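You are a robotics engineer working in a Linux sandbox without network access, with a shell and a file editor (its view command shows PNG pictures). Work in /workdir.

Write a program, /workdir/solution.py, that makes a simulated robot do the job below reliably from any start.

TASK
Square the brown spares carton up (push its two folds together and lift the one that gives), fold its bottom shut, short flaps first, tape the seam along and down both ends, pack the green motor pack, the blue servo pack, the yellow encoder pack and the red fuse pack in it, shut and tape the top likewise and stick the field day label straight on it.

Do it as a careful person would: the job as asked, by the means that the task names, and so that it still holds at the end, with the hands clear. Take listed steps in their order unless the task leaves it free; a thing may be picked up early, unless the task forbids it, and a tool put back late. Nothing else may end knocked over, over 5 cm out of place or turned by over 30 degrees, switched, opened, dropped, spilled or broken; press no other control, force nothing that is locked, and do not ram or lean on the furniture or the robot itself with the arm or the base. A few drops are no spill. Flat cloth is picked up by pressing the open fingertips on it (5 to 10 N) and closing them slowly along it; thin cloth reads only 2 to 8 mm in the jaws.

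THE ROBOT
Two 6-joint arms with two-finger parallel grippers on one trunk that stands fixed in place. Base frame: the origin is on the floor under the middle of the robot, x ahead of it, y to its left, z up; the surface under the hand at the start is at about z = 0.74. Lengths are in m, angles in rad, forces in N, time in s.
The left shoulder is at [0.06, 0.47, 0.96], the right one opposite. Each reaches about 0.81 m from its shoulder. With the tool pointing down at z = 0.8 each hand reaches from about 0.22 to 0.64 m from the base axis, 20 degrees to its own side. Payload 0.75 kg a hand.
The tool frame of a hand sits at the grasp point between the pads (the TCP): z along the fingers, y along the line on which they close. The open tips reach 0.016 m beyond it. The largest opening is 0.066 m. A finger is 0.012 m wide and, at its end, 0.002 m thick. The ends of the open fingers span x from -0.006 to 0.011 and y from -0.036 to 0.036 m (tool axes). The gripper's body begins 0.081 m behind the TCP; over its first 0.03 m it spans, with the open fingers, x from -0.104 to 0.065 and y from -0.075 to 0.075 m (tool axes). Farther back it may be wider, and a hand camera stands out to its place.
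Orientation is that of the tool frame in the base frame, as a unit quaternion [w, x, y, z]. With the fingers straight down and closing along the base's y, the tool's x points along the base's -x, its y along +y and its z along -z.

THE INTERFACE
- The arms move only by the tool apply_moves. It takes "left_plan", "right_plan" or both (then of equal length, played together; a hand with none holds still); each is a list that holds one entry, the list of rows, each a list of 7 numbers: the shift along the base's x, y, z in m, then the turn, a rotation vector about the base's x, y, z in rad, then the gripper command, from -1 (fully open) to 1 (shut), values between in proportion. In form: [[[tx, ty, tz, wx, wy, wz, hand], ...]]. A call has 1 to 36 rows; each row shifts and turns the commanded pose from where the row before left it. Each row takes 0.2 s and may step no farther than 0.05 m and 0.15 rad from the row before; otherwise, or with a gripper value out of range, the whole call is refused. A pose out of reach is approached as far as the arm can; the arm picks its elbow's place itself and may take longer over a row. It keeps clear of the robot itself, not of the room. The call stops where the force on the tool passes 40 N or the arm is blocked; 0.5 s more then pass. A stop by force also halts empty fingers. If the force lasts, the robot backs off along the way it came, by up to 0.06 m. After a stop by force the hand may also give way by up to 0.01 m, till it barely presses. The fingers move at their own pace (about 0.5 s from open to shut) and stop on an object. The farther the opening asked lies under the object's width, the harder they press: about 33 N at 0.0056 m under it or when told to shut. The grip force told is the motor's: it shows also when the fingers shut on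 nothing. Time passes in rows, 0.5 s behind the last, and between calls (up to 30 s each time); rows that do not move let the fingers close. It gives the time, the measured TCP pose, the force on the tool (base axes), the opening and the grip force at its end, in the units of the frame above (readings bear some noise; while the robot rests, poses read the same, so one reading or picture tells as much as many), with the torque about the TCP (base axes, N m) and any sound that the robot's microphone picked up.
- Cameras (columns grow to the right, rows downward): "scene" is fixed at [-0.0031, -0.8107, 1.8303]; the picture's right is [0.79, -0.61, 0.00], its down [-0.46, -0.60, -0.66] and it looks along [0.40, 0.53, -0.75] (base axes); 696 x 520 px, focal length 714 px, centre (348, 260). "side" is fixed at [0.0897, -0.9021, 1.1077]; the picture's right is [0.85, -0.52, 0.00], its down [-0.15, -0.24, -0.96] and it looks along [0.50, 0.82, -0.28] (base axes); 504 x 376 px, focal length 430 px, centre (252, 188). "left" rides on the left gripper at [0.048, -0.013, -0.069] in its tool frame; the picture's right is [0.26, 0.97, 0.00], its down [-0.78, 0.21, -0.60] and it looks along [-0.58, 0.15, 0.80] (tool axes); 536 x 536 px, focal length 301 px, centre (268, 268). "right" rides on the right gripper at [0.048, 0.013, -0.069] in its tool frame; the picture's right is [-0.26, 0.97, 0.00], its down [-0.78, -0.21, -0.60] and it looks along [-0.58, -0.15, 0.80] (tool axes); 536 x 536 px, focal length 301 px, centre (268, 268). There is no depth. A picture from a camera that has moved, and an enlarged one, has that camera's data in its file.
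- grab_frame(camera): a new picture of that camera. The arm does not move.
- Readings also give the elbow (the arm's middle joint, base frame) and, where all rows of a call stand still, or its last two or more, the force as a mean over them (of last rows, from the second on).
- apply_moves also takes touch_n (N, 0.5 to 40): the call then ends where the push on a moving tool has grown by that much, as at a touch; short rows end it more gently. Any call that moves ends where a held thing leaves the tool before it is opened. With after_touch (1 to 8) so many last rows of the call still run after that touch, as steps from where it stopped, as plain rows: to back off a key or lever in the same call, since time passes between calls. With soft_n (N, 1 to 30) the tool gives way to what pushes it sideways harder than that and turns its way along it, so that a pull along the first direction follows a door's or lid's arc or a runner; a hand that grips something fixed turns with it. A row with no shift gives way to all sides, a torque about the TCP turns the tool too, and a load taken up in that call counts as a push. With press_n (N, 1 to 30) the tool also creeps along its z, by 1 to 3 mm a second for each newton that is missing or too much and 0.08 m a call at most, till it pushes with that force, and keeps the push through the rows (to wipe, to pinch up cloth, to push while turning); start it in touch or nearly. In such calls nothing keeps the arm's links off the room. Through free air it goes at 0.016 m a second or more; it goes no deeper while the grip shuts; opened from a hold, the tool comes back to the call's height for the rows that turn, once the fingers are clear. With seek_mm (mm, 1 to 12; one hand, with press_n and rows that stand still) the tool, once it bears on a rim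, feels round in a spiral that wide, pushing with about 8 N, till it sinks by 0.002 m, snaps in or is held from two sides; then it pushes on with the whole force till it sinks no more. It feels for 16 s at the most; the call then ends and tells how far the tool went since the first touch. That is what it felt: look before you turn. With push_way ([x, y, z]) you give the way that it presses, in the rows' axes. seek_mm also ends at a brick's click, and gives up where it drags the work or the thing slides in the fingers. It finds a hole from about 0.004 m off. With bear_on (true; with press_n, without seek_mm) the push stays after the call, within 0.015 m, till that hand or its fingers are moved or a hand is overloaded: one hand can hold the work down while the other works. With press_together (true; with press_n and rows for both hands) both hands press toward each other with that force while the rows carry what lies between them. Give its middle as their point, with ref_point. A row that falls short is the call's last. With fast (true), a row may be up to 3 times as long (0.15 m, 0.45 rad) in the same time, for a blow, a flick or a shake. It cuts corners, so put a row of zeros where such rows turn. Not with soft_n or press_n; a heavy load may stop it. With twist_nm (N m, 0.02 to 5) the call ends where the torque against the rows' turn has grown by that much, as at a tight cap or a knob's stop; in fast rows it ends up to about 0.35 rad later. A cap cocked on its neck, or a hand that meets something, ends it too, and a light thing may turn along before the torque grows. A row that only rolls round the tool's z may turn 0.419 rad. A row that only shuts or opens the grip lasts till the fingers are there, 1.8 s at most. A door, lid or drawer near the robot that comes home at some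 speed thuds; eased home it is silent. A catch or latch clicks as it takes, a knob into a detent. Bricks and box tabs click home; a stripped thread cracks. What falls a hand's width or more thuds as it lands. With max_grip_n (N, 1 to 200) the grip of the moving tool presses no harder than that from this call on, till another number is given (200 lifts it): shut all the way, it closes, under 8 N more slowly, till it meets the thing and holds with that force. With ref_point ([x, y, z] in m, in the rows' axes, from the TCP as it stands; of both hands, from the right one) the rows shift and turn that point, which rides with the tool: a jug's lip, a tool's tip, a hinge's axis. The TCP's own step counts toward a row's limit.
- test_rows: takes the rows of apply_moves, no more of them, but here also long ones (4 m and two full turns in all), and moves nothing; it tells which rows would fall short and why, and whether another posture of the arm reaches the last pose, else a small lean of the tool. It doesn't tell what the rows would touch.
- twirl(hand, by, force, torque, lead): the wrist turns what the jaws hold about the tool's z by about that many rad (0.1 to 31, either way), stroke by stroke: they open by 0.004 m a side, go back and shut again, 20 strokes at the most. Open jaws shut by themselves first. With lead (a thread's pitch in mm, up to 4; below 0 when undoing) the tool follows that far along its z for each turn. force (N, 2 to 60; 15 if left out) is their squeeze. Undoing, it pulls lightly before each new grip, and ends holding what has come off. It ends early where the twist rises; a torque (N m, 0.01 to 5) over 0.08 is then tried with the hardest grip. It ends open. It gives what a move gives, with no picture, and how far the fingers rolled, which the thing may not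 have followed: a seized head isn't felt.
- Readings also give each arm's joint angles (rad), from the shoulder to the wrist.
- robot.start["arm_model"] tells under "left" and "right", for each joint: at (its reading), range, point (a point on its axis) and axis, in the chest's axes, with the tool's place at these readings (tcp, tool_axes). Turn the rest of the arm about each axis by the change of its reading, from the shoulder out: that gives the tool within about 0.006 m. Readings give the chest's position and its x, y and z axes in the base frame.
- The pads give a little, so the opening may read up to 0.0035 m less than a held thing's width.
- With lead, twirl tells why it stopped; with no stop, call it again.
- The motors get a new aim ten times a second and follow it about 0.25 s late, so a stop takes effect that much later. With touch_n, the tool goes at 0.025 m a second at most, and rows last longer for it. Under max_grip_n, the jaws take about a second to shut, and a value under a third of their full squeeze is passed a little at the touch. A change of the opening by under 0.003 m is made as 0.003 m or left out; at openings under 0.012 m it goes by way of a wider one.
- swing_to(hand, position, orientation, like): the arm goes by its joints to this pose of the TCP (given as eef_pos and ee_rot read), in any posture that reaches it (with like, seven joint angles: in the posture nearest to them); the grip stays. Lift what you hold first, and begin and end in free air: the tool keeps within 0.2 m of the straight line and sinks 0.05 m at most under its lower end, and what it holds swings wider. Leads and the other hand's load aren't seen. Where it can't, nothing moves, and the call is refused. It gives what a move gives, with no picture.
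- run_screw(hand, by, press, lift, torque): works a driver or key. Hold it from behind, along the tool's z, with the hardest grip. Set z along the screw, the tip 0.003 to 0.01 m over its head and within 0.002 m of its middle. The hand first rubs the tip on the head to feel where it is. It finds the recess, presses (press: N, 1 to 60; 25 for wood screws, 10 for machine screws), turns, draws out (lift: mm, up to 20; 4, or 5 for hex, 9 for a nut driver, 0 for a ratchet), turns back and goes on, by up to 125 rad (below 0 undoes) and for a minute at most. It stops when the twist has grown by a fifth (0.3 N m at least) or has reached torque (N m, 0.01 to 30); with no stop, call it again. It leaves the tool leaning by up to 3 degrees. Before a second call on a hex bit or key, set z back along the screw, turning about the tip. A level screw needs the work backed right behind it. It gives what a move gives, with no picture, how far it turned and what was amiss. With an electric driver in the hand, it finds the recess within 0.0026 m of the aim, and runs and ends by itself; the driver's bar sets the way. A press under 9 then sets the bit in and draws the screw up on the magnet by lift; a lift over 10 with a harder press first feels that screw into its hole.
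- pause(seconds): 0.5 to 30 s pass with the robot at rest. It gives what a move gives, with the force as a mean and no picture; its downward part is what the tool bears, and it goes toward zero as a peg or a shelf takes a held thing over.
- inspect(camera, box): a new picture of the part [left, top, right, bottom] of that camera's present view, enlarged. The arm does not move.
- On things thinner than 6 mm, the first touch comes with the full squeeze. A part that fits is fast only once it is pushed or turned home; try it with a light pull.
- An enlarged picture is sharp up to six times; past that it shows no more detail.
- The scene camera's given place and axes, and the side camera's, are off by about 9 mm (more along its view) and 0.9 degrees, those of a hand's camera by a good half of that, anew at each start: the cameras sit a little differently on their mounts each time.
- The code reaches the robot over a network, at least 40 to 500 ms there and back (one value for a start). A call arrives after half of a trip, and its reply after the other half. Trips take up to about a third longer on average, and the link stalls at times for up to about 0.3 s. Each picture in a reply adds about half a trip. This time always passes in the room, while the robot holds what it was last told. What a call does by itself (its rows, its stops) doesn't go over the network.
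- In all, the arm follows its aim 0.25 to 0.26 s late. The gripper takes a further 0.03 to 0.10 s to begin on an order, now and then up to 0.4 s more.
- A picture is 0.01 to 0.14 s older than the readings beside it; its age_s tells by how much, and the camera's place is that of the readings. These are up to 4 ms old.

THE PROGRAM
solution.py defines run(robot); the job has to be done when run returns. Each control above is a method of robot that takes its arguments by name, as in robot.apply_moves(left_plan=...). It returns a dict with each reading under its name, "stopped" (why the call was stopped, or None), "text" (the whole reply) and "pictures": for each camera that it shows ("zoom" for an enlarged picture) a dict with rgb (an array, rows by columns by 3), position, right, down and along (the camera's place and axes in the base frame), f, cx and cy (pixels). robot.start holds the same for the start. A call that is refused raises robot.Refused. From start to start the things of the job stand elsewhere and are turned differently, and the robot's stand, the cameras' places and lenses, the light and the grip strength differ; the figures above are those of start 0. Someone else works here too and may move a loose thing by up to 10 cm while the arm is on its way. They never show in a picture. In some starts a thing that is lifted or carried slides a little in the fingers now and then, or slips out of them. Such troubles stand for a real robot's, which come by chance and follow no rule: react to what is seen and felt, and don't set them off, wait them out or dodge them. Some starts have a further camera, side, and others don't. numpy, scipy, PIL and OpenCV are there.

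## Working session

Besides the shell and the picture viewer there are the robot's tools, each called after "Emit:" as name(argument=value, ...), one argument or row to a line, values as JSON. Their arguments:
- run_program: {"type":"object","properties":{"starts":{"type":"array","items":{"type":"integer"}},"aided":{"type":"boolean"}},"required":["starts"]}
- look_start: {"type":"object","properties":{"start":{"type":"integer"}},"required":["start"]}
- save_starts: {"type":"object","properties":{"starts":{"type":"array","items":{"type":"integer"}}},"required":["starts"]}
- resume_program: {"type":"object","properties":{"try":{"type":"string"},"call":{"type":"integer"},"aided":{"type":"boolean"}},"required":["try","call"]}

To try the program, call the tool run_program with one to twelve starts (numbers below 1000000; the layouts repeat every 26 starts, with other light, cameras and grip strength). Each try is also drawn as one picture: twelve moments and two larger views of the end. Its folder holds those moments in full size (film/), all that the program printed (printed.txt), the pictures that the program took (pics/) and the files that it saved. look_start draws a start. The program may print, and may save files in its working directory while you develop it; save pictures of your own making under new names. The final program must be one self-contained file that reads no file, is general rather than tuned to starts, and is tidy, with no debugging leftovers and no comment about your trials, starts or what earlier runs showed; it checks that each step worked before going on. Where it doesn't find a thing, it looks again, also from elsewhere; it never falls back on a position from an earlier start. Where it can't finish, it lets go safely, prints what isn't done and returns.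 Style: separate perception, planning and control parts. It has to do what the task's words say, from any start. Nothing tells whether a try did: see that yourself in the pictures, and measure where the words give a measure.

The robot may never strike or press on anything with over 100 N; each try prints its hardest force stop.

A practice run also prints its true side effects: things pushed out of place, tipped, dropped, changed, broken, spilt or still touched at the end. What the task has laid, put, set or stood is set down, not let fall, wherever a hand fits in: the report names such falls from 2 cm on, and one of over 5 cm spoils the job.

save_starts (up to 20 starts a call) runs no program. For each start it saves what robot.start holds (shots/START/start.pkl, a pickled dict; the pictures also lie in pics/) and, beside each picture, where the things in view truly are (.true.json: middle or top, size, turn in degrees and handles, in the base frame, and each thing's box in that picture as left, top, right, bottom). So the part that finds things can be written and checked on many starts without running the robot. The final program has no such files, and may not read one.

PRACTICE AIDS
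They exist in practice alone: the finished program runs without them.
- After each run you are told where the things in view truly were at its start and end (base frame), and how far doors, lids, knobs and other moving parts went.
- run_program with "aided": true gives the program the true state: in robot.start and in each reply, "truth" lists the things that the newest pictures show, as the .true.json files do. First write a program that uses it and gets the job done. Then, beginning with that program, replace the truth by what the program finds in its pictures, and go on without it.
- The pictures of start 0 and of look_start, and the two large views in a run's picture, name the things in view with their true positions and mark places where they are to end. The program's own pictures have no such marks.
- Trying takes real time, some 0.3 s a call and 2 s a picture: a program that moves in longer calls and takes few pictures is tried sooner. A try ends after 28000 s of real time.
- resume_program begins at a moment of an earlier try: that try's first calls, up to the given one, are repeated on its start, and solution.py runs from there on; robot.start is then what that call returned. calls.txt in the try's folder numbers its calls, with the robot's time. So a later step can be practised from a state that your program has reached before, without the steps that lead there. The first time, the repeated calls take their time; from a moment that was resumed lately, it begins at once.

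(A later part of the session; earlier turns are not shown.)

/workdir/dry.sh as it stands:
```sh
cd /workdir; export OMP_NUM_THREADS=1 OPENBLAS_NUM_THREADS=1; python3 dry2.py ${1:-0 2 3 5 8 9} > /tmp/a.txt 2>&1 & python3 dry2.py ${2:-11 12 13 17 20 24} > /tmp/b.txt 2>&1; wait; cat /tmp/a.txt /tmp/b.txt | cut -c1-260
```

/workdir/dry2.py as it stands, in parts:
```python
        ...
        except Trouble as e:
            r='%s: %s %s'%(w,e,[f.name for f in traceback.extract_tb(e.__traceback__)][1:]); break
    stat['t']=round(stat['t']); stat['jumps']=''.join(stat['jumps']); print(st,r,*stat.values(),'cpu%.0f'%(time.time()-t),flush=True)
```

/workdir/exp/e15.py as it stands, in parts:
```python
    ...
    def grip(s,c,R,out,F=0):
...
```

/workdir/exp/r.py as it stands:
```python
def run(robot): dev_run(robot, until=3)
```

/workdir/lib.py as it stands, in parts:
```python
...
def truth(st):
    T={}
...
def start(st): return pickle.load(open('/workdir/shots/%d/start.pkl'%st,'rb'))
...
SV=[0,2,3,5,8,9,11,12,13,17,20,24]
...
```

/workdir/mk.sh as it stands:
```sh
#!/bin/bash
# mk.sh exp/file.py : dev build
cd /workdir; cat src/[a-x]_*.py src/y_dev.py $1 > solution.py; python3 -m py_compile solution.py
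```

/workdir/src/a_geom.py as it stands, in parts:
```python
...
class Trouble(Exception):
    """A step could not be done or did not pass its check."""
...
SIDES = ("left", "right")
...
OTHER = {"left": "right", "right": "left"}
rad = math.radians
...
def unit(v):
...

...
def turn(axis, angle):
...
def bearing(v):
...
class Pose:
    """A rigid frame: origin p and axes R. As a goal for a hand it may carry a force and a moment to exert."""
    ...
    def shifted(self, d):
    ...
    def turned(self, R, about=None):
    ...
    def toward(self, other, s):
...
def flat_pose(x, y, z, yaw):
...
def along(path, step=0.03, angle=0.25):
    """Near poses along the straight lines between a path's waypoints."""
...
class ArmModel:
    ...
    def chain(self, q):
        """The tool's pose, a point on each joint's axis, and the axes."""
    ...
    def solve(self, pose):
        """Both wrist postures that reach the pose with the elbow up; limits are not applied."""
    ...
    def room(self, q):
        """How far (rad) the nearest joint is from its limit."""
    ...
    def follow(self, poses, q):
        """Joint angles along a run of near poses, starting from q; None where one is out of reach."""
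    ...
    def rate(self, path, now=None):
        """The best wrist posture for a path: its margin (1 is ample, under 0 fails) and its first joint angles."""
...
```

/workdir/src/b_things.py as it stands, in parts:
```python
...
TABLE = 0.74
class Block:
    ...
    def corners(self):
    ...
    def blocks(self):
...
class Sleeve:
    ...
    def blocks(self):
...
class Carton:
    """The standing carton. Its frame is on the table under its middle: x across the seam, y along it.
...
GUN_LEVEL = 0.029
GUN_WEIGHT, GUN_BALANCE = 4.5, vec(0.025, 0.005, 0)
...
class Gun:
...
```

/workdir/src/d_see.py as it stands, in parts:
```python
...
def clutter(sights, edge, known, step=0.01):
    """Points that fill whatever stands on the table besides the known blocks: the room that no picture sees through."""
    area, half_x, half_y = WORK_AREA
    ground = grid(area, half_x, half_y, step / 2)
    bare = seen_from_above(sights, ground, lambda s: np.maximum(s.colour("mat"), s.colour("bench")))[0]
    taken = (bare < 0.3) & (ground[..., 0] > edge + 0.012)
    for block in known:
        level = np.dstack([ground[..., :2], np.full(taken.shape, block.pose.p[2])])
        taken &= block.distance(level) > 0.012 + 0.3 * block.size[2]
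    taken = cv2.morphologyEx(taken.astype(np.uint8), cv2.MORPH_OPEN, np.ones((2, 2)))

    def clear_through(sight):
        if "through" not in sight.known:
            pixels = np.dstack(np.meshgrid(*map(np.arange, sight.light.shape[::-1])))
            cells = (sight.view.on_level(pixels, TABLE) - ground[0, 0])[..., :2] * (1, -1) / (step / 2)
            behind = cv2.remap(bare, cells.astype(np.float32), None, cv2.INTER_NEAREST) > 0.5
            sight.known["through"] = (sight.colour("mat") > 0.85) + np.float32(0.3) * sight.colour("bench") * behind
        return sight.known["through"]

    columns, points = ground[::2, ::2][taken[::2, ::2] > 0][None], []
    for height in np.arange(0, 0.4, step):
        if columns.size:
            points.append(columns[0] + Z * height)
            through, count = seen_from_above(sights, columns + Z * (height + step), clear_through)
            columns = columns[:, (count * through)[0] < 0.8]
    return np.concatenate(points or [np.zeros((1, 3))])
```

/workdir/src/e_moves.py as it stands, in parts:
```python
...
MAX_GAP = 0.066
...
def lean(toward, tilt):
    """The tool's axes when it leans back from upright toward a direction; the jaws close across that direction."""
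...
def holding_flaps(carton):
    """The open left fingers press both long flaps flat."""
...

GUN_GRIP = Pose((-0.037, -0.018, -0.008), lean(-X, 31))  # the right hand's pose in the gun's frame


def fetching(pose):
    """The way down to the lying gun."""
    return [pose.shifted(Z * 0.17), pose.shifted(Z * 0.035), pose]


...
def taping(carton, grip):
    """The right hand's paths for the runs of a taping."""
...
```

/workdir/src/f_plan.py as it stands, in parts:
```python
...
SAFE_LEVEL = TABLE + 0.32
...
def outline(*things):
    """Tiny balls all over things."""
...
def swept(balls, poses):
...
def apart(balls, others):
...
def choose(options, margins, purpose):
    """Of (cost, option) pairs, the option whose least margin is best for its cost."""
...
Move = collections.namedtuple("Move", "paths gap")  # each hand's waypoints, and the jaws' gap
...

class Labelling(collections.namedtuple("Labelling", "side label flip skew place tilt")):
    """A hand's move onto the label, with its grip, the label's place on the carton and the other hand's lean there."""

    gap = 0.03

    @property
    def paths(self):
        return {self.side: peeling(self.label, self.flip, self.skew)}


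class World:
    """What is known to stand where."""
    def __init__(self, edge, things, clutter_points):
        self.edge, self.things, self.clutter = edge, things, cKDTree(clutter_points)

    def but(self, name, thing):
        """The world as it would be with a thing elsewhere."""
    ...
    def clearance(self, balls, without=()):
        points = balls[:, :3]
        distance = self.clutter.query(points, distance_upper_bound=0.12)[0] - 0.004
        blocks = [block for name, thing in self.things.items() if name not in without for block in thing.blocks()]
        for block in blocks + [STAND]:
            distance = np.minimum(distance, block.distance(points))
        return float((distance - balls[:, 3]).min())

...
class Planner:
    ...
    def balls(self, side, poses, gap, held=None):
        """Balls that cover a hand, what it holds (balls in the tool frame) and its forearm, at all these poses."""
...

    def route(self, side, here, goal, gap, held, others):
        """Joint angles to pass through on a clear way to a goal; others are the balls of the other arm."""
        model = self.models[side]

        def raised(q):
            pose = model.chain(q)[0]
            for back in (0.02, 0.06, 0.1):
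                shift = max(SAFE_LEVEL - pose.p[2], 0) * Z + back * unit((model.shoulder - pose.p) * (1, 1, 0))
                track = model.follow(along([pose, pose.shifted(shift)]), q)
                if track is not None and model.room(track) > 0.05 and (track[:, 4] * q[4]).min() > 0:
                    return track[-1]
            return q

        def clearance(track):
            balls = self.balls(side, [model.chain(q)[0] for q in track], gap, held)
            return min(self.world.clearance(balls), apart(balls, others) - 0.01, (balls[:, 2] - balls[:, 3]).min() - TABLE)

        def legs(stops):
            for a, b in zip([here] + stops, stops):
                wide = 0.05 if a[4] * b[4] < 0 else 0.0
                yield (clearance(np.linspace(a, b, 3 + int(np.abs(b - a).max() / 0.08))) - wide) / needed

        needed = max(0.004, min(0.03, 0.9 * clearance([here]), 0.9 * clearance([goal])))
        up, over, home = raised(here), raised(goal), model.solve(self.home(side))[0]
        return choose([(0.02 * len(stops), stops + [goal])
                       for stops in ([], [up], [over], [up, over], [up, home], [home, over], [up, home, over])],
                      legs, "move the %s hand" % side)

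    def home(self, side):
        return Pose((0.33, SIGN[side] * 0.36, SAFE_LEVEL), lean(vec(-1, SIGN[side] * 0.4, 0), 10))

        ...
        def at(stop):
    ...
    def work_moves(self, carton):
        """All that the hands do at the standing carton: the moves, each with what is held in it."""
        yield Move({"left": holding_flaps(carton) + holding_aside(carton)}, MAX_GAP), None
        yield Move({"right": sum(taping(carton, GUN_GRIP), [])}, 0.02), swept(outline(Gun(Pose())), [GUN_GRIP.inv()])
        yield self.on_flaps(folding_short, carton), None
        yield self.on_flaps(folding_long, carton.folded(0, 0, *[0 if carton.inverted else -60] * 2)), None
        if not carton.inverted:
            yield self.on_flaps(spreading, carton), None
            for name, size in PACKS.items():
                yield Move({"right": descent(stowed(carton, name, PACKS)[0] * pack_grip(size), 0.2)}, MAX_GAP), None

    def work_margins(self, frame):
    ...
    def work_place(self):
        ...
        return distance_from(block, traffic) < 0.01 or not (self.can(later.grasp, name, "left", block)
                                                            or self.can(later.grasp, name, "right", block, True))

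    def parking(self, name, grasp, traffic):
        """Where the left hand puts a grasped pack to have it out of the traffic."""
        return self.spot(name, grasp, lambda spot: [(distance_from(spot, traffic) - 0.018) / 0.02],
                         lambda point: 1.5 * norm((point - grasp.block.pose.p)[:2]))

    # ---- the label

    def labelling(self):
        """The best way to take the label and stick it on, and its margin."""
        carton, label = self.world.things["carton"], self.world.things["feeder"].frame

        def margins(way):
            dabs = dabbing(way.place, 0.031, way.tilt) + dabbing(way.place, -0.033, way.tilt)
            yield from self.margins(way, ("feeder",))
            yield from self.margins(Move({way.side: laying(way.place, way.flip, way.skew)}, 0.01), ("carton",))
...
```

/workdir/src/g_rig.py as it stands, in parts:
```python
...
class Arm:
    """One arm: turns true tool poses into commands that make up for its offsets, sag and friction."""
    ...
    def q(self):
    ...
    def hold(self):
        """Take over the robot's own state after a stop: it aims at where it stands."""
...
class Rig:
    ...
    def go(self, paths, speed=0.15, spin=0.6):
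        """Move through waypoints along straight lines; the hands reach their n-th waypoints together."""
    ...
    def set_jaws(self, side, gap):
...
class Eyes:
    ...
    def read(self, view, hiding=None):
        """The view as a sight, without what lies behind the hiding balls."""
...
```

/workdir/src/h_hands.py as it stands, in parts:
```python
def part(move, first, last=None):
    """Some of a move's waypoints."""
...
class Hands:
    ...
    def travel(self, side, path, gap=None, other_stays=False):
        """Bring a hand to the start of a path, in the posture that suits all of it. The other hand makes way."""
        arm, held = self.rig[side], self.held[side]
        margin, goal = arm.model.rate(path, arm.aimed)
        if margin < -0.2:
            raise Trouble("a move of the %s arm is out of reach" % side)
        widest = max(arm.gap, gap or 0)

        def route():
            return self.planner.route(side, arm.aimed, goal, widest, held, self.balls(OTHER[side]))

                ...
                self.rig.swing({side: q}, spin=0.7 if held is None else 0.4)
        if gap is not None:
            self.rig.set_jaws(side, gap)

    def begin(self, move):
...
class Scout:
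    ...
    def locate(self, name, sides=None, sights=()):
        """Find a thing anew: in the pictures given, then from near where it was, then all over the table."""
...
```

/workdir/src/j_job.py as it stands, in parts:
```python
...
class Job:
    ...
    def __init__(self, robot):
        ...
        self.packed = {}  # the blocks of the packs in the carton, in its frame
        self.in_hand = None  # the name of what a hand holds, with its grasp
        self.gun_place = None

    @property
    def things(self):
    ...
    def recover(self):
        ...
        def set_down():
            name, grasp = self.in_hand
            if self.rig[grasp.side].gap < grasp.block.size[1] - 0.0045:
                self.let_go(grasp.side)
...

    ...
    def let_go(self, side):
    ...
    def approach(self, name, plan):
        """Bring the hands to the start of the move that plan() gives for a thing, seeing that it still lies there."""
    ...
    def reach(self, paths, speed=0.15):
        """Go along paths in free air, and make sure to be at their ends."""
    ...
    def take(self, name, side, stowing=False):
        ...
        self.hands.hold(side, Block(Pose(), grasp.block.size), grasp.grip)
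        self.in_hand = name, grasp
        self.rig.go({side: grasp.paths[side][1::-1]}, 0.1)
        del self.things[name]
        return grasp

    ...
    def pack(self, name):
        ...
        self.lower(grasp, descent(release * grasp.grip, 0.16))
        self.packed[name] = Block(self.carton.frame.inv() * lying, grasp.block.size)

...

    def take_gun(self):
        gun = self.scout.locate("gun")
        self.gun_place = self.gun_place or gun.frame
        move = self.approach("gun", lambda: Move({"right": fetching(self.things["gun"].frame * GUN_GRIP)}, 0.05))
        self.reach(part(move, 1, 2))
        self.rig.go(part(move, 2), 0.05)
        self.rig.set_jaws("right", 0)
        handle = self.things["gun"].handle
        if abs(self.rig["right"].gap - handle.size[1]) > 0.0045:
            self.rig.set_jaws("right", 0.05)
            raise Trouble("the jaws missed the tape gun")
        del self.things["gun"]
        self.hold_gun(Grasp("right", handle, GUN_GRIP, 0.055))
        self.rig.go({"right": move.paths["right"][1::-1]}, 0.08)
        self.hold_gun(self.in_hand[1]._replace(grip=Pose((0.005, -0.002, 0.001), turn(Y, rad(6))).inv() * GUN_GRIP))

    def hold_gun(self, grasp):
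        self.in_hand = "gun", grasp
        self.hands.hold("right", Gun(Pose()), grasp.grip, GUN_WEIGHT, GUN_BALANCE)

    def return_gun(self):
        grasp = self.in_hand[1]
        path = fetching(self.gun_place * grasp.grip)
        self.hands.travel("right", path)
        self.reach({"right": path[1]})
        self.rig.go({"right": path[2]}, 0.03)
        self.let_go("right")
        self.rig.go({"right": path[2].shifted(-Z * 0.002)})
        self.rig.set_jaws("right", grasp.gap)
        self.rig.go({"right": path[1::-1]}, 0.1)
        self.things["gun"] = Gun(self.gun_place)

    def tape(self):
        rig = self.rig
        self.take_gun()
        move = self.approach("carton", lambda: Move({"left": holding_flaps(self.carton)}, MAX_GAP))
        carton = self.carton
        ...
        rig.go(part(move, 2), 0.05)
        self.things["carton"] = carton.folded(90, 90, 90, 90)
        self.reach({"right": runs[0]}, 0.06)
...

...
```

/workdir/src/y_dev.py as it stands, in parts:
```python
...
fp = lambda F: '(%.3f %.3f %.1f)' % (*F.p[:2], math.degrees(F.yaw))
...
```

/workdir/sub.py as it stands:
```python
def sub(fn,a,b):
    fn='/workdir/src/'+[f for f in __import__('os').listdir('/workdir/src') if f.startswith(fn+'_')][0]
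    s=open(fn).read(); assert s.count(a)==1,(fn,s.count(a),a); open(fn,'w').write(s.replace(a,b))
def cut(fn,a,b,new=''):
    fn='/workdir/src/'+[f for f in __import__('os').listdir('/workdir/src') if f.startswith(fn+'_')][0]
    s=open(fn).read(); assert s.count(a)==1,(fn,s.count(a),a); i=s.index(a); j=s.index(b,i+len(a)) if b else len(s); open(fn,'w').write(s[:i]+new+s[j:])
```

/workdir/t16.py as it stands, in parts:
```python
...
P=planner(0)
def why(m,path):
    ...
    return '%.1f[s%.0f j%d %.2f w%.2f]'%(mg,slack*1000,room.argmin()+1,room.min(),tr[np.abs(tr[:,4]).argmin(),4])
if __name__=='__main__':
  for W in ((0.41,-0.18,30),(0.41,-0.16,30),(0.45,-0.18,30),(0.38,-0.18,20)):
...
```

```bash
cd /workdir; cat > t20.py <<'E'
exec(open('t16.py').read().replace("if __name__=='__main__'","if 0"))
m=P.models['right']
for W in ((0.40,-0.16,30),(0.40,-0.14,30),(0.39,-0.18,25),(0.37,-0.2,25),(0.42,-0.18,30),(0.40,-0.18,35)):
  for inv in (True,False):
    c=Carton(flat_pose(*W[:2],TABLE,rad(W[2])),inv,(0,)*4)
    print(W,inv,[why(m,sum(taping(c,Pose((0.005,-0.002,0.001),turn(Y,rad(s))).inv()*GUN_GRIP),[])) for s in (0,6,12)])
c=Carton(flat_pose(0.4,-0.16,TABLE,rad(30)),True,(0,)*4); g=Pose((0.005,-0.002,0.001),turn(Y,rad(6))).inv()*GUN_GRIP
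path=sum(taping(c,g),[]); q=m.rate(path)[1]; print(m.limits.T)
print(m.follow(path,q)[[0,1,9,10,12,15,17,20,21,22,23]].round(2)); print(m.rate(fetching(P.world.things['gun'].frame*GUN_GRIP)))
E
python3 t20.py; grep -h "def gunstate" -A6 src_exp/y_dev_old.py | cut -c1-250; grep -h "def grasp" -A3 src_exp/y_dev_old.py | cut -c1-250
```

```text
(0.4, -0.16, 30) True ['1.3[s37 j5 0.34 w-0.48]', '0.4[s16 j6 0.22 w0.56]', 'X-6']
(0.4, -0.16, 30) False ['1.0[s48 j2 0.25 w0.45]', '0.6[s26 j2 0.18 w0.51]', '0.0[s5 j2 0.06 w0.57]']
(0.4, -0.14, 30) True ['0.5[s18 j2 0.28 w0.52]', 'X-4', 'X-25']
(0.4, -0.14, 30) False ['0.6[s28 j2 0.17 w0.49]', '0.0[s6 j2 0.06 w0.55]', 'X-14']
(0.39, -0.18, 25) True ['1.0[s29 j2 0.34 w0.57]', '0.1[s8 j2 0.21 w0.65]', 'X-13']
(0.39, -0.18, 25) False ['0.9[s39 j2 0.22 w0.54]', '0.4[s19 j2 0.14 w0.60]', 'X-2']
(0.37, -0.2, 25) True ['1.7[s49 j6 0.39 w0.58]', '0.9[s28 j6 0.31 w0.65]', '0.1[s8 j2 0.22 w0.74]']
(0.37, -0.2, 25) False ['1.2[s60 j2 0.30 w0.54]', '0.9[s39 j2 0.24 w0.60]', '0.5[s19 j2 0.15 w0.64]']
(0.42, -0.18, 30) True ['1.5[s56 j5 0.39 w-0.39]', '1.2[s34 j5 0.29 w-0.48]', '0.3[s13 j5 0.16 w-0.60]']
(0.42, -0.18, 30) False ['1.3[s67 j2 0.32 w0.36]', '1.0[s45 j2 0.26 w0.44]', '0.6[s24 j2 0.18 w0.50]']
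(0.4, -0.18, 35) True ['1.0[s86 j5 0.42 w-0.31]', '1.4[s64 j5 0.33 w-0.41]', '0.9[s42 j5 0.22 w-0.53]']
(0.4, -0.18, 35) False ['0.9[s97 j2 0.41 w0.27]', '1.3[s76 j6 0.31 w0.36]', '1.1[s54 j5 0.28 w-0.43]']
[[-3.054 -1.815  0.035 -3.054 -1.833 -3.054]
 [ 3.054  1.222  3.107  3.054  2.199  3.054]]
[[ 0.73 -0.16  1.82 -0.79  0.7  -2.79]
 [ 0.78 -0.07  2.05 -1.19  0.56 -2.29]
 [ 1.03 -0.02  1.77 -1.    0.89 -2.44]
 [ 1.35  0.32  1.44 -1.17  1.26 -2.4 ]
 [ 1.52  0.81  0.88 -1.31  1.56 -2.67]
 [ 1.54  0.94  0.68 -1.31  1.6  -2.72]
 [ 1.53  0.94  0.84 -1.31  1.55 -2.58]
 [ 1.44  0.53  1.22 -1.08  1.27 -2.25]
 [ 1.44  0.52  0.97 -1.03  1.4  -2.49]
 [ 1.25  0.16  1.34 -0.94  1.2  -2.53]
 [ 0.75 -0.16  1.76 -0.75  0.76 -2.84]]
(np.float64(0.5770536198344542), array([-0.373,  0.185,  1.878,  0.355,  0.602, -0.639]))
def gunstate(tap, g, tag=''):
    """In-hand error of the gun from truth."""
    a = tap.rig['right']; tap.grab_frame(camera='right'); t = tap.truth['red tape gun']; G = a.pose * g.inv()
    c, h = G.inv()(np.array(t['centre'])), G.inv()(np.array(t['handles'][0])); d = c - h
    print(tag, 'gun c', (c * 1000).round(), 'pitch %.1f pry %.1f' % (math.degrees(math.atan2(d[2], d[0])), math.degrees(math.atan2(d[1], d[0]) - math.atan2(0.0173, 0.0937))), 'gap', a.gap, 'm', tap.last['right_moment'], 'f', a.force, '' if 'red tape 


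def grasp(beta, u=-0.04, k=-1):
    b = rad(beta); return Pose((u, -0.018, -0.008), axes_zx(vec(math.sin(b), 0, -math.cos(b)), k * vec(math.cos(b), 0, math.sin(b))))
def gun(p, al, t=Y):
    a = rad(al); u = -math.cos(a) * t - math.sin(a) * Z; v = -math.sin(a) * t + math.cos(a) * Z
```

```bash
cd /workdir; python3 - <<'E'
from sub import *
sub('e','''# the right hand's pose in the gun's frame
''','''# the right hand's pose in the gun's frame
GUN_HELD = Pose((0.005, -0.002, 0.001), turn(Y, rad(6))).inv() * GUN_GRIP  # the same once the lifted gun has sagged
''')
sub('f','''        yield Move({"right": sum(taping(carton, GUN_GRIP), [])}, 0.02), swept(outline(Gun(Pose())), [GUN_GRIP.inv()])
''','''        for grip in (GUN_GRIP, GUN_GRIP.toward(GUN_HELD, 1.5)):
            yield Move({"right": sum(taping(carton, grip), [])}, 0.02), swept(outline(Gun(Pose())), [grip.inv()])
''')
sub('j','Pose((0.005, -0.002, 0.001), turn(Y, rad(6))).inv() * GUN_GRIP','GUN_HELD')
E
cat > t15.py <<'E'
exec(open('lib.py').read())
import time,sys
def planner(st):
    s=start(st); return Planner({h:Arm(h,s).model for h in SIDES},World(*pickle.load(open('cal/w%d.pkl'%st,'rb'))))
if __name__=='__main__':
  for st in ([int(a) for a in sys.argv[1:]] or SV):
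    P=planner(st); t=time.time(); W=P.work_place(); m=list(P.work_margins(W)); print('%d e%.2f W%s %.2f@%d %.0fs'%(st,P.world.edge,fp(W),min(m),np.argmin(m),time.time()-t),end='; ')
E
python3 t15.py 0 5 8 11 13; bash dry.sh 0 12
```

```text
0 e0.29 W(0.400 -0.180 30.0) 0.62@8 4s; 5 e0.28 W(0.400 -0.180 30.0) 0.62@8 2s; 8 e0.23 W(0.370 -0.200 25.0) 0.42@6 9s; 11 e0.29 W(0.410 -0.140 35.0) 0.26@6 22s; 13 e0.29 W(0.400 -0.180 30.0) 0.63@8 3s; 0 clearing the hands: there is no room or no reach to move the left hand ['finish', 'rest', 'travel', 'route', 'route', 'choose'] 833 90 (-0.005, ['fold', 'bend']) (np.float64(0.31), ['return_gun', 'reach']) lrlllll cpu11
12 taping its bottom: there is no room or no reach to move the right hand ['tape', 'travel', 'route', 'route', 'choose'] 279 37 (0.011, ['fold', 'bend']) (np.float64(0.21), ['begin', 'travel']) lrll cpu13
```

```bash
cd /workdir; python3 - <<'E'
s=open('dry2.py').read()
s=s.replace("""][1:]); break""","""][1:]); tb=e.__traceback__
            while tb:
                if tb.tb_frame.f_code.co_name=='route' and 'needed' in tb.tb_frame.f_locals:
                    L=tb.tb_frame.f_locals; r+=' needed %.3f here %.3f goal %.3f'%(L['needed'],L['clearance']([L['here']]),L['clearance']([L['goal']]))
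                    b=J.planner.balls(L['side'],[L['model'].chain(L[k])[0] for k in ('here','goal')],L['gap'],L['held']); print('apart',apart(b,L['others']),[L[k] for k in ('here','goal')],[L['model'].chain(L[k])[0].p for k in ('here','goal')], 'other',J.rig[OTHER[L['side']]].aim.p)
                tb=tb.tb_next
            break""")
open('dry2.py','w').write(s)
E
bash dry.sh 0 12
```

```text
apart 0.06309405590735528 [array([ 1.272,  0.547,  1.495,  2.016, -0.438, -0.192]), array([ 0.388, -0.337,  1.928, -0.001,  1.377,  0.007])] [array([ 0.315, -0.099,  0.935]), array([0.33, 0.36, 1.06])] other [ 0.358 -0.171  0.956]
0 clearing the hands: there is no room or no reach to move the left hand ['finish', 'rest', 'travel', 'route', 'route', 'choose'] needed 0.030 here 0.053 goal 0.265 833 90 (-0.005, ['fold', 'bend']) (np.float64(0.31), ['return_gun', 'reach']) lrlllll cpu12
apart 0.0996153740503854 [array([-0.116,  0.241,  1.796,  0.112,  0.57 , -0.196]), array([ 0.705, -0.228,  1.891, -0.773,  0.682, -2.817])] [array([ 0.558, -0.516,  0.931]), array([ 0.449, -0.255,  1.134])] other [ 0.367 -0.134  1.054]
12 taping its bottom: there is no room or no reach to move the right hand ['tape', 'travel', 'route', 'route', 'choose'] needed 0.024 here 0.103 goal 0.027 279 37 (0.011, ['fold', 'bend']) (np.float64(0.21), ['begin', 'travel']) lrll cpu14
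```

```bash
cd /workdir; python3 - <<'E'
from sub import *
cut('f','    def route(','    def home(','''    def route(self, side, here, goal, gap, held, others):
        """Joint angles to pass through on a clear way to a goal; others are the balls of the other arm."""
        model = self.models[side]

        def retreats(q):
            """Postures higher up and nearer the shoulder, each as a list of one stop; and the empty list."""
            pose = model.chain(q)[0]
            rise, inward = max(SAFE_LEVEL - pose.p[2], 0), unit((model.shoulder - pose.p) * (1, 1, 0))
            tracks = [model.follow(along([pose, pose.shifted(up * Z + back * inward)]), q)
                      for up, back in ((rise / 2, 0.02), (rise, 0.04), (rise + 0.08, 0.08), (rise, 0.18))]
            return [[]] + [[tuple(track[-1])] for track in tracks
                           if track is not None and model.room(track) > 0.05 and (track[:, 4] * q[4]).min() > 0]

        @functools.cache
        def clearance(a, b):
            track = np.linspace(a, b, 2 + int(np.abs(np.subtract(b, a)).max() / 0.08))
            balls = self.balls(side, [model.chain(q)[0] for q in track], gap, held)
            least = min(self.world.clearance(balls), apart(balls, others) - 0.01, (balls[:, 2] - balls[:, 3]).min() - TABLE)
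            return least - 0.05 * (a[4] * b[4] < 0)

        here, goal, home = tuple(here), tuple(goal), tuple(model.solve(self.home(side))[0])
        needed = max(0.004, min(0.03, 0.9 * clearance(here, here), 0.9 * clearance(goal, goal)))
        ways = [[here] + up + aside + over + [goal] for up in retreats(here) for aside in ([], [home]) for over in retreats(goal)]
        way = choose([(0.02 * len(way) + 0.02 * np.abs(np.diff(way, axis=0)).max(1).sum(), way) for way in ways],
                     lambda way: (clearance(a, b) / needed for a, b in zip(way, way[1:])), "move the %s hand" % side)
        return np.array(way[1:])

''')
sub('h','''        if gap is not None:
''','''        if gap is not None and held is None:
''')
sub('h','widest = max(arm.gap, gap or 0)','widest = arm.gap if gap is None or held is not None else max(arm.gap, gap)')
cut('j','''        move = self.approach("carton", lambda: Move({"left": holding_flaps''','''        self.things["carton"] = carton.folded''','''        grip = self.in_hand[1].grip
        self.approach("carton", lambda: Move({"right": sum(taping(self.carton, grip), []),
                                              "left": holding_flaps(self.carton)}, MAX_GAP))
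        carton = self.carton
        runs, holding = taping(carton, grip), holding_flaps(carton)
        rig.go({"left": holding[1]})
        rig.go({"left": holding[2]}, 0.05)
''')
E
bash dry.sh
```

```text
0 ok 848 92 (-0.005, ['fold', 'bend']) (np.float64(0.31), ['return_gun', 'reach']) lrllllll cpu15
2 ok 882 97 (-0.005, ['fold', 'bend']) (np.float64(0.97), ['return_gun', 'reach']) lrllllll cpu30
Traceback (most recent call last):
  File "/workdir/dry2.py", line 30, in <module>
    try: step()
         ~~~~^^
  File "<string>", line 178, in make_room
  File "<string>", line 155, in park
  File "<string>", line 107, in take
  File "<string>", line 82, in approach
  File "<string>", line 41, in begin
  File "<string>", line 33, in travel
  File "<string>", line 27, in route
  File "<string>", line 157, in route
  File "<string>", line 51, in choose
Trouble: there is no room or no reach to move the left hand

During handling of the above exception, another exception occurred:

Traceback (most recent call last):
  File "/workdir/dry2.py", line 35, in <module>
    L=tb.tb_frame.f_locals; r+=' needed %.3f here %.3f goal %.3f'%(L['needed'],L['clearance']([L['here']]),L['clearance']([L['goal']]))
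                                                                               ~~~~~~~~~~~~~~^^^^^^^^^^^^^
TypeError: unhashable type: 'list'
11 taping its bottom: a move of the right arm is out of reach ['tape', 'take_gun', 'approach', 'begin', 'travel'] 231 33 (-0.003, ['fold', 'bend']) (np.float64(0.16), ['begin', 'travel']) lrll cpu30
12 ok 862 92 (-0.005, ['fold', 'bend']) (np.float64(0.86), ['return_gun', 'reach']) lrllll cpu20
Traceback (most recent call last):
  File "/workdir/dry2.py", line 30, in <module>
    try: step()
         ~~~~^^
  File "<string>", line 178, in make_room
  File "<string>", line 155, in park
  File "<string>", line 107, in take
  File "<string>", line 82, in approach
  File "<string>", line 41, in begin
  File "<string>", line 33, in travel
  File "<string>", line 27, in route
  File "<string>", line 157, in route
  File "<string>", line 51, in choose
Trouble: there is no room or no reach to move the left hand

During handling of the above exception, another exception occurred:

Traceback (most recent call last):
  File "/workdir/dry2.py", line 35, in <module>
    L=tb.tb_frame.f_locals; r+=' needed %.3f here %.3f goal %.3f'%(L['needed'],L['clearance']([L['here']]),L['clearance']([L['goal']]))
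                                                                               ~~~~~~~~~~~~~~^^^^^^^^^^^^^
TypeError: unhashable type: 'list'
```

```bash
cd /workdir; sed -i "s/L\['clearance'\](\[L\['here'\]\]),L\['clearance'\](\[L\['goal'\]\])/L['clearance'](L['here'],L['here']),L['clearance'](L['goal'],L['goal'])/; s/\[L\[k\] for k in ('here','goal')\]/np.array([L[k] for k in ('here','goal')])/; s/chain(L\[k\])/chain(np.array(L[k]))/g" dry2.py; bash dry.sh 3 13; cat > t21.py <<'E'
exec(open('t16.py').read().replace("if __name__=='__main__'","if 0"))
m=P.models['right']
for st in range(26):
    t=truth(st).get('red tape gun')
    if not t: print(st,'-'); continue
    c,h=np.array(t['centre']),np.array(t['handles'][0]); yaw=bearing(c-h)-math.atan2(0.0173,0.0937)
    F=flat_pose(*h[:2],TABLE+GUN_LEVEL,yaw)*Pose((0.09,0.0173,0)); o='%d %s'%(st,fp(F))
    for g in (GUN_GRIP,GUN_HELD): o+=' '+why(m,fetching(F*g))
    print(o)
E
python3 t21.py
```

```text
apart 0.40992020296920906 [[-0.245  0.144  1.391 -0.06   1.592  1.074]
 [ 0.828  0.277  1.885 -0.008  0.84   0.047]] [array([0.45, 0.58, 1.06]), array([0.342, 0.164, 0.867])] other [ 0.33 -0.36  1.06]
3 making room: there is no room or no reach to move the left hand ['make_room', 'park', 'take', 'approach', 'begin', 'travel', 'route', 'route', 'choose'] needed 0.004 here -0.012 goal 0.074 9 0 (0.769, ['rest', 'travel']) (np.float64(0.25), ['rest', 'travel']
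apart 0.41559587579869894 [[-0.245  0.144  1.391 -0.06   1.592  1.074]
 [ 0.707  0.49   1.535  0.135  1.18  -2.079]] [array([0.45, 0.58, 1.06]), array([0.387, 0.158, 0.867])] other [ 0.33 -0.36  1.06]
13 making room: there is no room or no reach to move the left hand ['make_room', 'park', 'take', 'approach', 'begin', 'travel', 'route', 'route', 'choose'] needed 0.004 here -0.012 goal 0.074 9 0 (0.77, ['rest', 'travel']) (np.float64(0.25), ['rest', 'travel']
0 -
1 -
2 -
3 -
4 -
5 -
6 -
7 -
8 (0.429 -0.630 15.0) 1.8[s255 j2 0.76 w0.47] 2.2[s273 j6 0.57 w0.55]
9 -
10 -
11 -
12 -
13 -
14 -
15 -
16 -
17 -
18 -
19 -
20 -
21 -
22 -
23 -
24 -
25 -
```

```bash
cd /workdir; cat > t21.py <<'E'
exec(open('t16.py').read().replace("if __name__=='__main__'","if 0"))
m=P.models['right']
for st in SV:
    P=planner(st); F=P.world.things['gun'].frame; o='%d %s'%(st,fp(F))
    for g in (GUN_GRIP,GUN_HELD): o+=' '+why(m,fetching(F*g))
    c=P.world.clutter.data; hi=c[c[:,2]>1.0]; o+=' tall:%d'%len(hi)
    if len(hi): o+=str(hi.min(0)[:2])+str(hi.max(0)[:2])
    print(o)
E
python3 t21.py
```

```text
0 (0.552 -0.587 1.2) 0.6[s202 j2 0.66 w0.22] 0.7[s227 j2 0.64 w0.24] tall:1404[ 0.33 -0.85][0.76 0.65]
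2 (0.576 -0.551 -6.0) -0.0[s196 j2 0.64 w0.09] -0.1[s222 j6 0.32 w0.08] tall:4134[ 0.31 -0.85][0.76 0.65]
3 (0.486 -0.710 5.5) 1.8[s185 j2 0.62 w0.47] 2.0[s205 j2 0.60 w0.50] tall:1742[ 0.37 -0.85][0.76 0.65]
5 (0.548 -0.632 22.2) 2.4[s151 j2 0.55 w0.57] 2.4[s169 j2 0.53 w0.58] tall:728[ 0.37 -0.85][0.72 0.65]
8 (0.431 -0.631 15.6) 1.9[s253 j2 0.75 w0.47] 2.3[s271 j6 0.59 w0.55] tall:6162[ 0.29 -0.85][0.76 0.65]
9 (0.502 -0.658 11.6) 1.8[s194 j2 0.64 w0.46] 2.0[s214 j2 0.62 w0.49] tall:1053[ 0.32 -0.85][0.69 0.65]
11 (0.508 -0.484 0.2) -0.2[s265 j6 0.31 w0.06] -0.1[s291 j2 0.74 w-0.08] tall:5759[ 0.31 -0.85][0.76 0.65]
12 (0.595 -0.498 0.1) 0.1[s183 j2 0.62 w0.12] -0.1[s209 j6 0.45 w0.07] tall:7527[ 0.31 -0.85][ 0.76 -0.12]
13 (0.532 -0.685 1.4) 1.4[s173 j2 0.60 w0.38] 1.4[s195 j2 0.59 w0.39] tall:1261[ 0.34 -0.85][0.7  0.65]
17 (0.463 -0.648 5.1) 1.3[s239 j2 0.73 w0.37] 1.7[s261 j6 0.63 w0.44] tall:1326[ 0.33 -0.85][0.76 0.65]
20 (0.560 -0.559 9.9) 0.9[s193 j2 0.64 w0.29] 1.1[s217 j2 0.62 w0.32] tall:2288[ 0.3  -0.85][0.76 0.65]
24 (0.526 -0.571 1.3) 0.5[s229 j2 0.71 w0.19] 0.7[s254 j6 0.50 w0.24] tall:5678[ 0.33 -0.85][0.76 0.65]
```

```bash
cd /workdir; cat > t22.py <<'E'
exec(open('t15.py').read().replace("__name__=='__main__'","0"))
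ims=[]
for st in (0,3,8,11,12,24):
    P=planner(st); c=P.world.clutter.data; H=np.zeros((60,152),np.float32)
    np.maximum.at(H,(((0.78-c[:,0])/0.01).round().astype(int),((0.65-c[:,1])/0.01).round().astype(int)),c[:,2]-TABLE+0.01)
    im=cv2.applyColorMap((H/0.4*255).astype(np.uint8),cv2.COLORMAP_JET)[...,::-1].copy(); im[H==0]=0
    im=cv2.resize(im,None,fx=3.5,fy=3.5,interpolation=0); cv2.putText(im,str(st),(5,200),0,0.6,(255,255,255))
    for t in P.world.things.values():
        for b in t.blocks(): p=b.corners(); cv2.polylines(im,[cv2.convexHull((np.c_[0.655-p[:,1],0.785-p[:,0]]*350).astype(np.int32))],True,(255,255,255))
    ims.append(im)
out(ims,cols=2)
E
python3 t22.py
```

```text
(no output)
```

View /workdir/v/a.png

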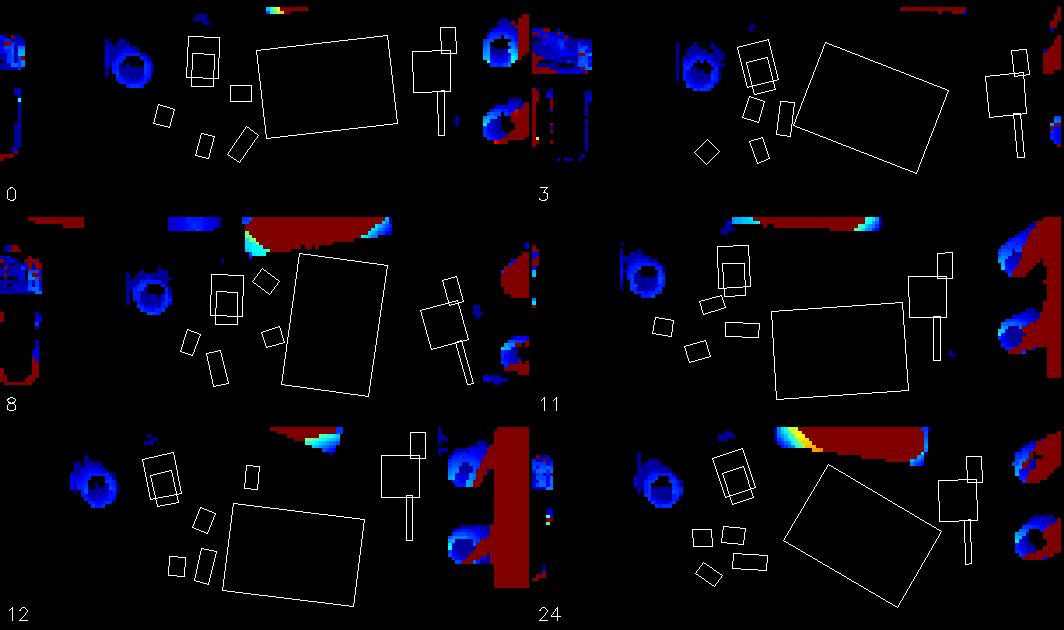

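```bash
cd /workdir; python3 - <<'E'
from sub import *
sub('d','np.arange(0, 0.4, step)','np.arange(0, 0.28, step)')
sub('f','''        needed = max(0.004, min(0.03, 0.9 * clearance(here, here), 0.9 * clearance(goal, goal)))
''','''        ends = min(clearance(here, here), clearance(goal, goal))
        floor, ample = min(0.0, ends - 0.006), min(0.03, ends - 0.002)
''')
sub('f','(clearance(a, b) / needed for a, b in zip(way, way[1:])), "move','((clearance(*leg) - floor) / (ample - floor) for leg in zip(way, way[1:])),\n                     "move')
cut('e','GUN_GRIP = ','def fetching','''def gun_grip(tilt=31):
    """The right hand's pose in the gun's frame."""
    return Pose((-0.037, -0.018, -0.008), lean(-X, tilt))


def sagged(grip, times=1.0):
    """The grip once the lifted gun has sagged in the jaws."""
    return grip.toward(Pose((0.005, -0.002, 0.001), turn(Y, rad(6))).inv() * grip, times)


''')
sub('f','''        for grip in (GUN_GRIP, GUN_GRIP.toward(GUN_HELD, 1.5)):
            yield Move({"right": sum(taping(carton, grip), [])}, 0.02), swept(outline(Gun(Pose())), [grip.inv()])
''','''        for grip in (gun_grip(), sagged(gun_grip(), 1.3)):
            yield Move({"right": sum(taping(carton, grip), [])}, 0.02), swept(outline(Gun(Pose())), [grip.inv()])
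''')
sub('f','''class Labelling(''','''class GunGrasp(collections.namedtuple("GunGrasp", "frame grip")):
    """The right hand's move onto the lying gun, whose frame this is."""

    side, gap = "right", 0.052

    @property
    def paths(self):
        return {"right": fetching(self.frame * self.grip)}


class Labelling(''')
sub('f','''    # ---- the label
''','''    # ---- the gun

    def gun_grasp(self):
        """A grasp of the gun with which the carton can be taped. The jaws set right a gun that lies a little askew."""
        frame, carton = self.world.things["gun"].frame, self.world.things["carton"]

        def margins(grasp):
            yield from self.margins(grasp, ("gun",))
            for times in (0.4, 1.4):
                yield self.models["right"].rate(sum(taping(carton, sagged(grasp.grip, times)), []))[0]

        return choose([(0.01 * (31 - tilt) + 0.025 * abs(askew),
                        GunGrasp(frame.turned(turn(Z, rad(askew)), frame(gun_grip().p)), gun_grip(tilt)))
                       for tilt in (31, 27, 23, 19) for askew in (0, 7, -7, 14, -14)], margins, "take the tape gun")

    def gun_return(self, frame, grip):
        """The move that lays the gun down where it was, or nearly so."""
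        return choose([(0.03 * abs(askew), GunGrasp(frame.turned(turn(Z, rad(askew))), grip)) for askew in (0, 8, -8, 16, -16)],
                      lambda move: self.margins(move, ("gun",)), "lay the tape gun down")

    # ---- the label
''')
cut('j','    def take_gun','    def tape(','''    def take_gun(self):
        gun = self.scout.locate("gun")
        self.gun_place = self.gun_place or gun.frame
        grasp = self.approach("gun", self.planner.gun_grasp)
        self.reach(part(grasp, 1, 2))
        self.rig.go(part(grasp, 2), 0.05)
        self.rig.set_jaws("right", 0)
        if abs(self.rig["right"].gap - gun.handle.size[1]) > 0.0045:
            self.rig.set_jaws("right", grasp.gap)
            raise Trouble("the jaws missed the tape gun")
        self.hold_gun(grasp)
        self.rig.go({"right": grasp.paths["right"][1::-1]}, 0.08)
        self.hold_gun(grasp._replace(grip=sagged(grasp.grip)))

    def hold_gun(self, grasp):
        self.hands.hold("right", Gun(Pose()), grasp.grip, GUN_WEIGHT, GUN_BALANCE)
        self.in_hand = self.planner.world.carried = "gun", grasp

    def return_gun(self):
        move = self.planner.gun_return(self.gun_place, self.in_hand[1].grip)
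        path = move.paths["right"]
        self.hands.begin(move)
        self.reach({"right": path[1]})
        self.rig.go({"right": path[2]}, 0.03)
        self.things["gun"] = Gun(move.frame)
        self.let_go("right")
        self.rig.go({"right": path[2].shifted(-Z * 0.002)})
        self.rig.set_jaws("right", move.gap)
        self.rig.go({"right": path[1::-1]}, 0.1)

''')
sub('j','self.in_hand = self.planner.world.carried = "gun", grasp','self.in_hand = "gun", grasp\n        self.planner.world.lifted = "gun"')
sub('j','''        self.in_hand = name, grasp
''','''        self.in_hand = name, grasp
        self.planner.world.lifted = name
''')
sub('j','''        del self.things[name]
        return grasp''','        return grasp')
sub('j','''        self.in_hand = None

''','''        self.in_hand = self.planner.world.lifted = None

''')
sub('j','''        self.packed[name] = Block''','''        del self.things[name]
        self.packed[name] = Block''')
sub('j','''            if self.rig[grasp.side].gap < grasp.block.size[1] - 0.0045:''','''            if self.rig[grasp.side].gap < (0.01 if name == "gun" else grasp.block.size[1] - 0.0045):''')
sub('f','''cKDTree(clutter_points)
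''','''cKDTree(clutter_points)
        self.lifted = None  # the name of a thing that a hand has taken from its place
''')
sub('f','for name, thing in self.things.items() if name not in without for block','for name, thing in self.things.items() if name not in (*without, self.lifted)\n                  for block')
s=open('dry2.py').read().replace("'needed' in","'floor' in").replace("L['needed']","L['floor']").replace("World(*pickle.load(open('cal/w%d.pkl'%st,'rb')))","(lambda e,t,c:World(e,t,c[c[:,2]<TABLE+0.28]))(*pickle.load(open('cal/w%d.pkl'%st,'rb')))"); open('dry2.py','w').write(s)
E
bash dry.sh
```

```text
0 ok 845 92 (-0.005, ['fold', 'bend']) (np.float64(0.22), ['<module>', 'tape']) lrllllll cpu12
2 ok 880 97 (-0.005, ['fold', 'bend']) (np.float64(0.24), ['square', 'raise_walls']) lrllllll cpu28
3 ok 899 108 (-0.005, ['fold', 'bend']) (np.float64(0.25), ['begin', 'travel']) lrllllllrr cpu39
5 ok 886 99 (-0.005, ['fold', 'bend']) (np.float64(0.22), ['<module>', 'tape']) lrllllll cpu22
8 ok 934 111 (-0.005, ['fold', 'bend']) (np.float64(0.19), ['begin', 'travel']) lrllll cpu45
9 ok 910 104 (-0.005, ['fold', 'bend']) (np.float64(0.22), ['<module>', 'tape']) lrllllll cpu28
11 taping its bottom: there is no room or no reach to lay the tape gun down ['tape', 'return_gun', 'gun_return', 'choose'] 305 38 (-0.003, ['fold', 'bend']) (np.float64(0.29), ['<module>', 'tape']) lrll cpu24
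12 ok 860 92 (-0.005, ['fold', 'bend']) (np.float64(0.23), ['<module>', 'tape']) lrllll cpu18
13 ok 958 113 (-0.005, ['fold', 'bend']) (np.float64(0.22), ['<module>', 'tape']) lrllllll cpu37
17 ok 921 109 (-0.005, ['fold', 'bend']) (np.float64(0.23), ['<module>', 'tape']) lrllllll cpu31
20 ok 863 99 (-0.005, ['fold', 'bend']) (np.float64(0.22), ['<module>', 'tape']) lrllllll cpu19
24 taping its bottom: there is no room or no reach to lay the tape gun down ['tape', 'return_gun', 'gun_return', 'choose'] 368 50 (0.011, ['fold', 'bend']) (np.float64(0.22), ['<module>', 'tape']) lrll cpu22
```

```bash
cd /workdir; python3 - <<'E'
from sub import *
sub('f','lambda move: self.margins(move, ("gun",)), "lay','lambda move: self.margins(move, ("gun", "table")), "lay')
E
bash dry.sh 11 24; ./mk.sh exp/r.py
```

```text
11 ok 818 92 (-0.017, ['fold', 'bend']) (np.float64(0.29), ['<module>', 'tape']) lrllllll cpu33
24 ok 892 104 (-0.006, ['fold', 'bend']) (np.float64(0.22), ['<module>', 'tape']) lrllll cpu38
```

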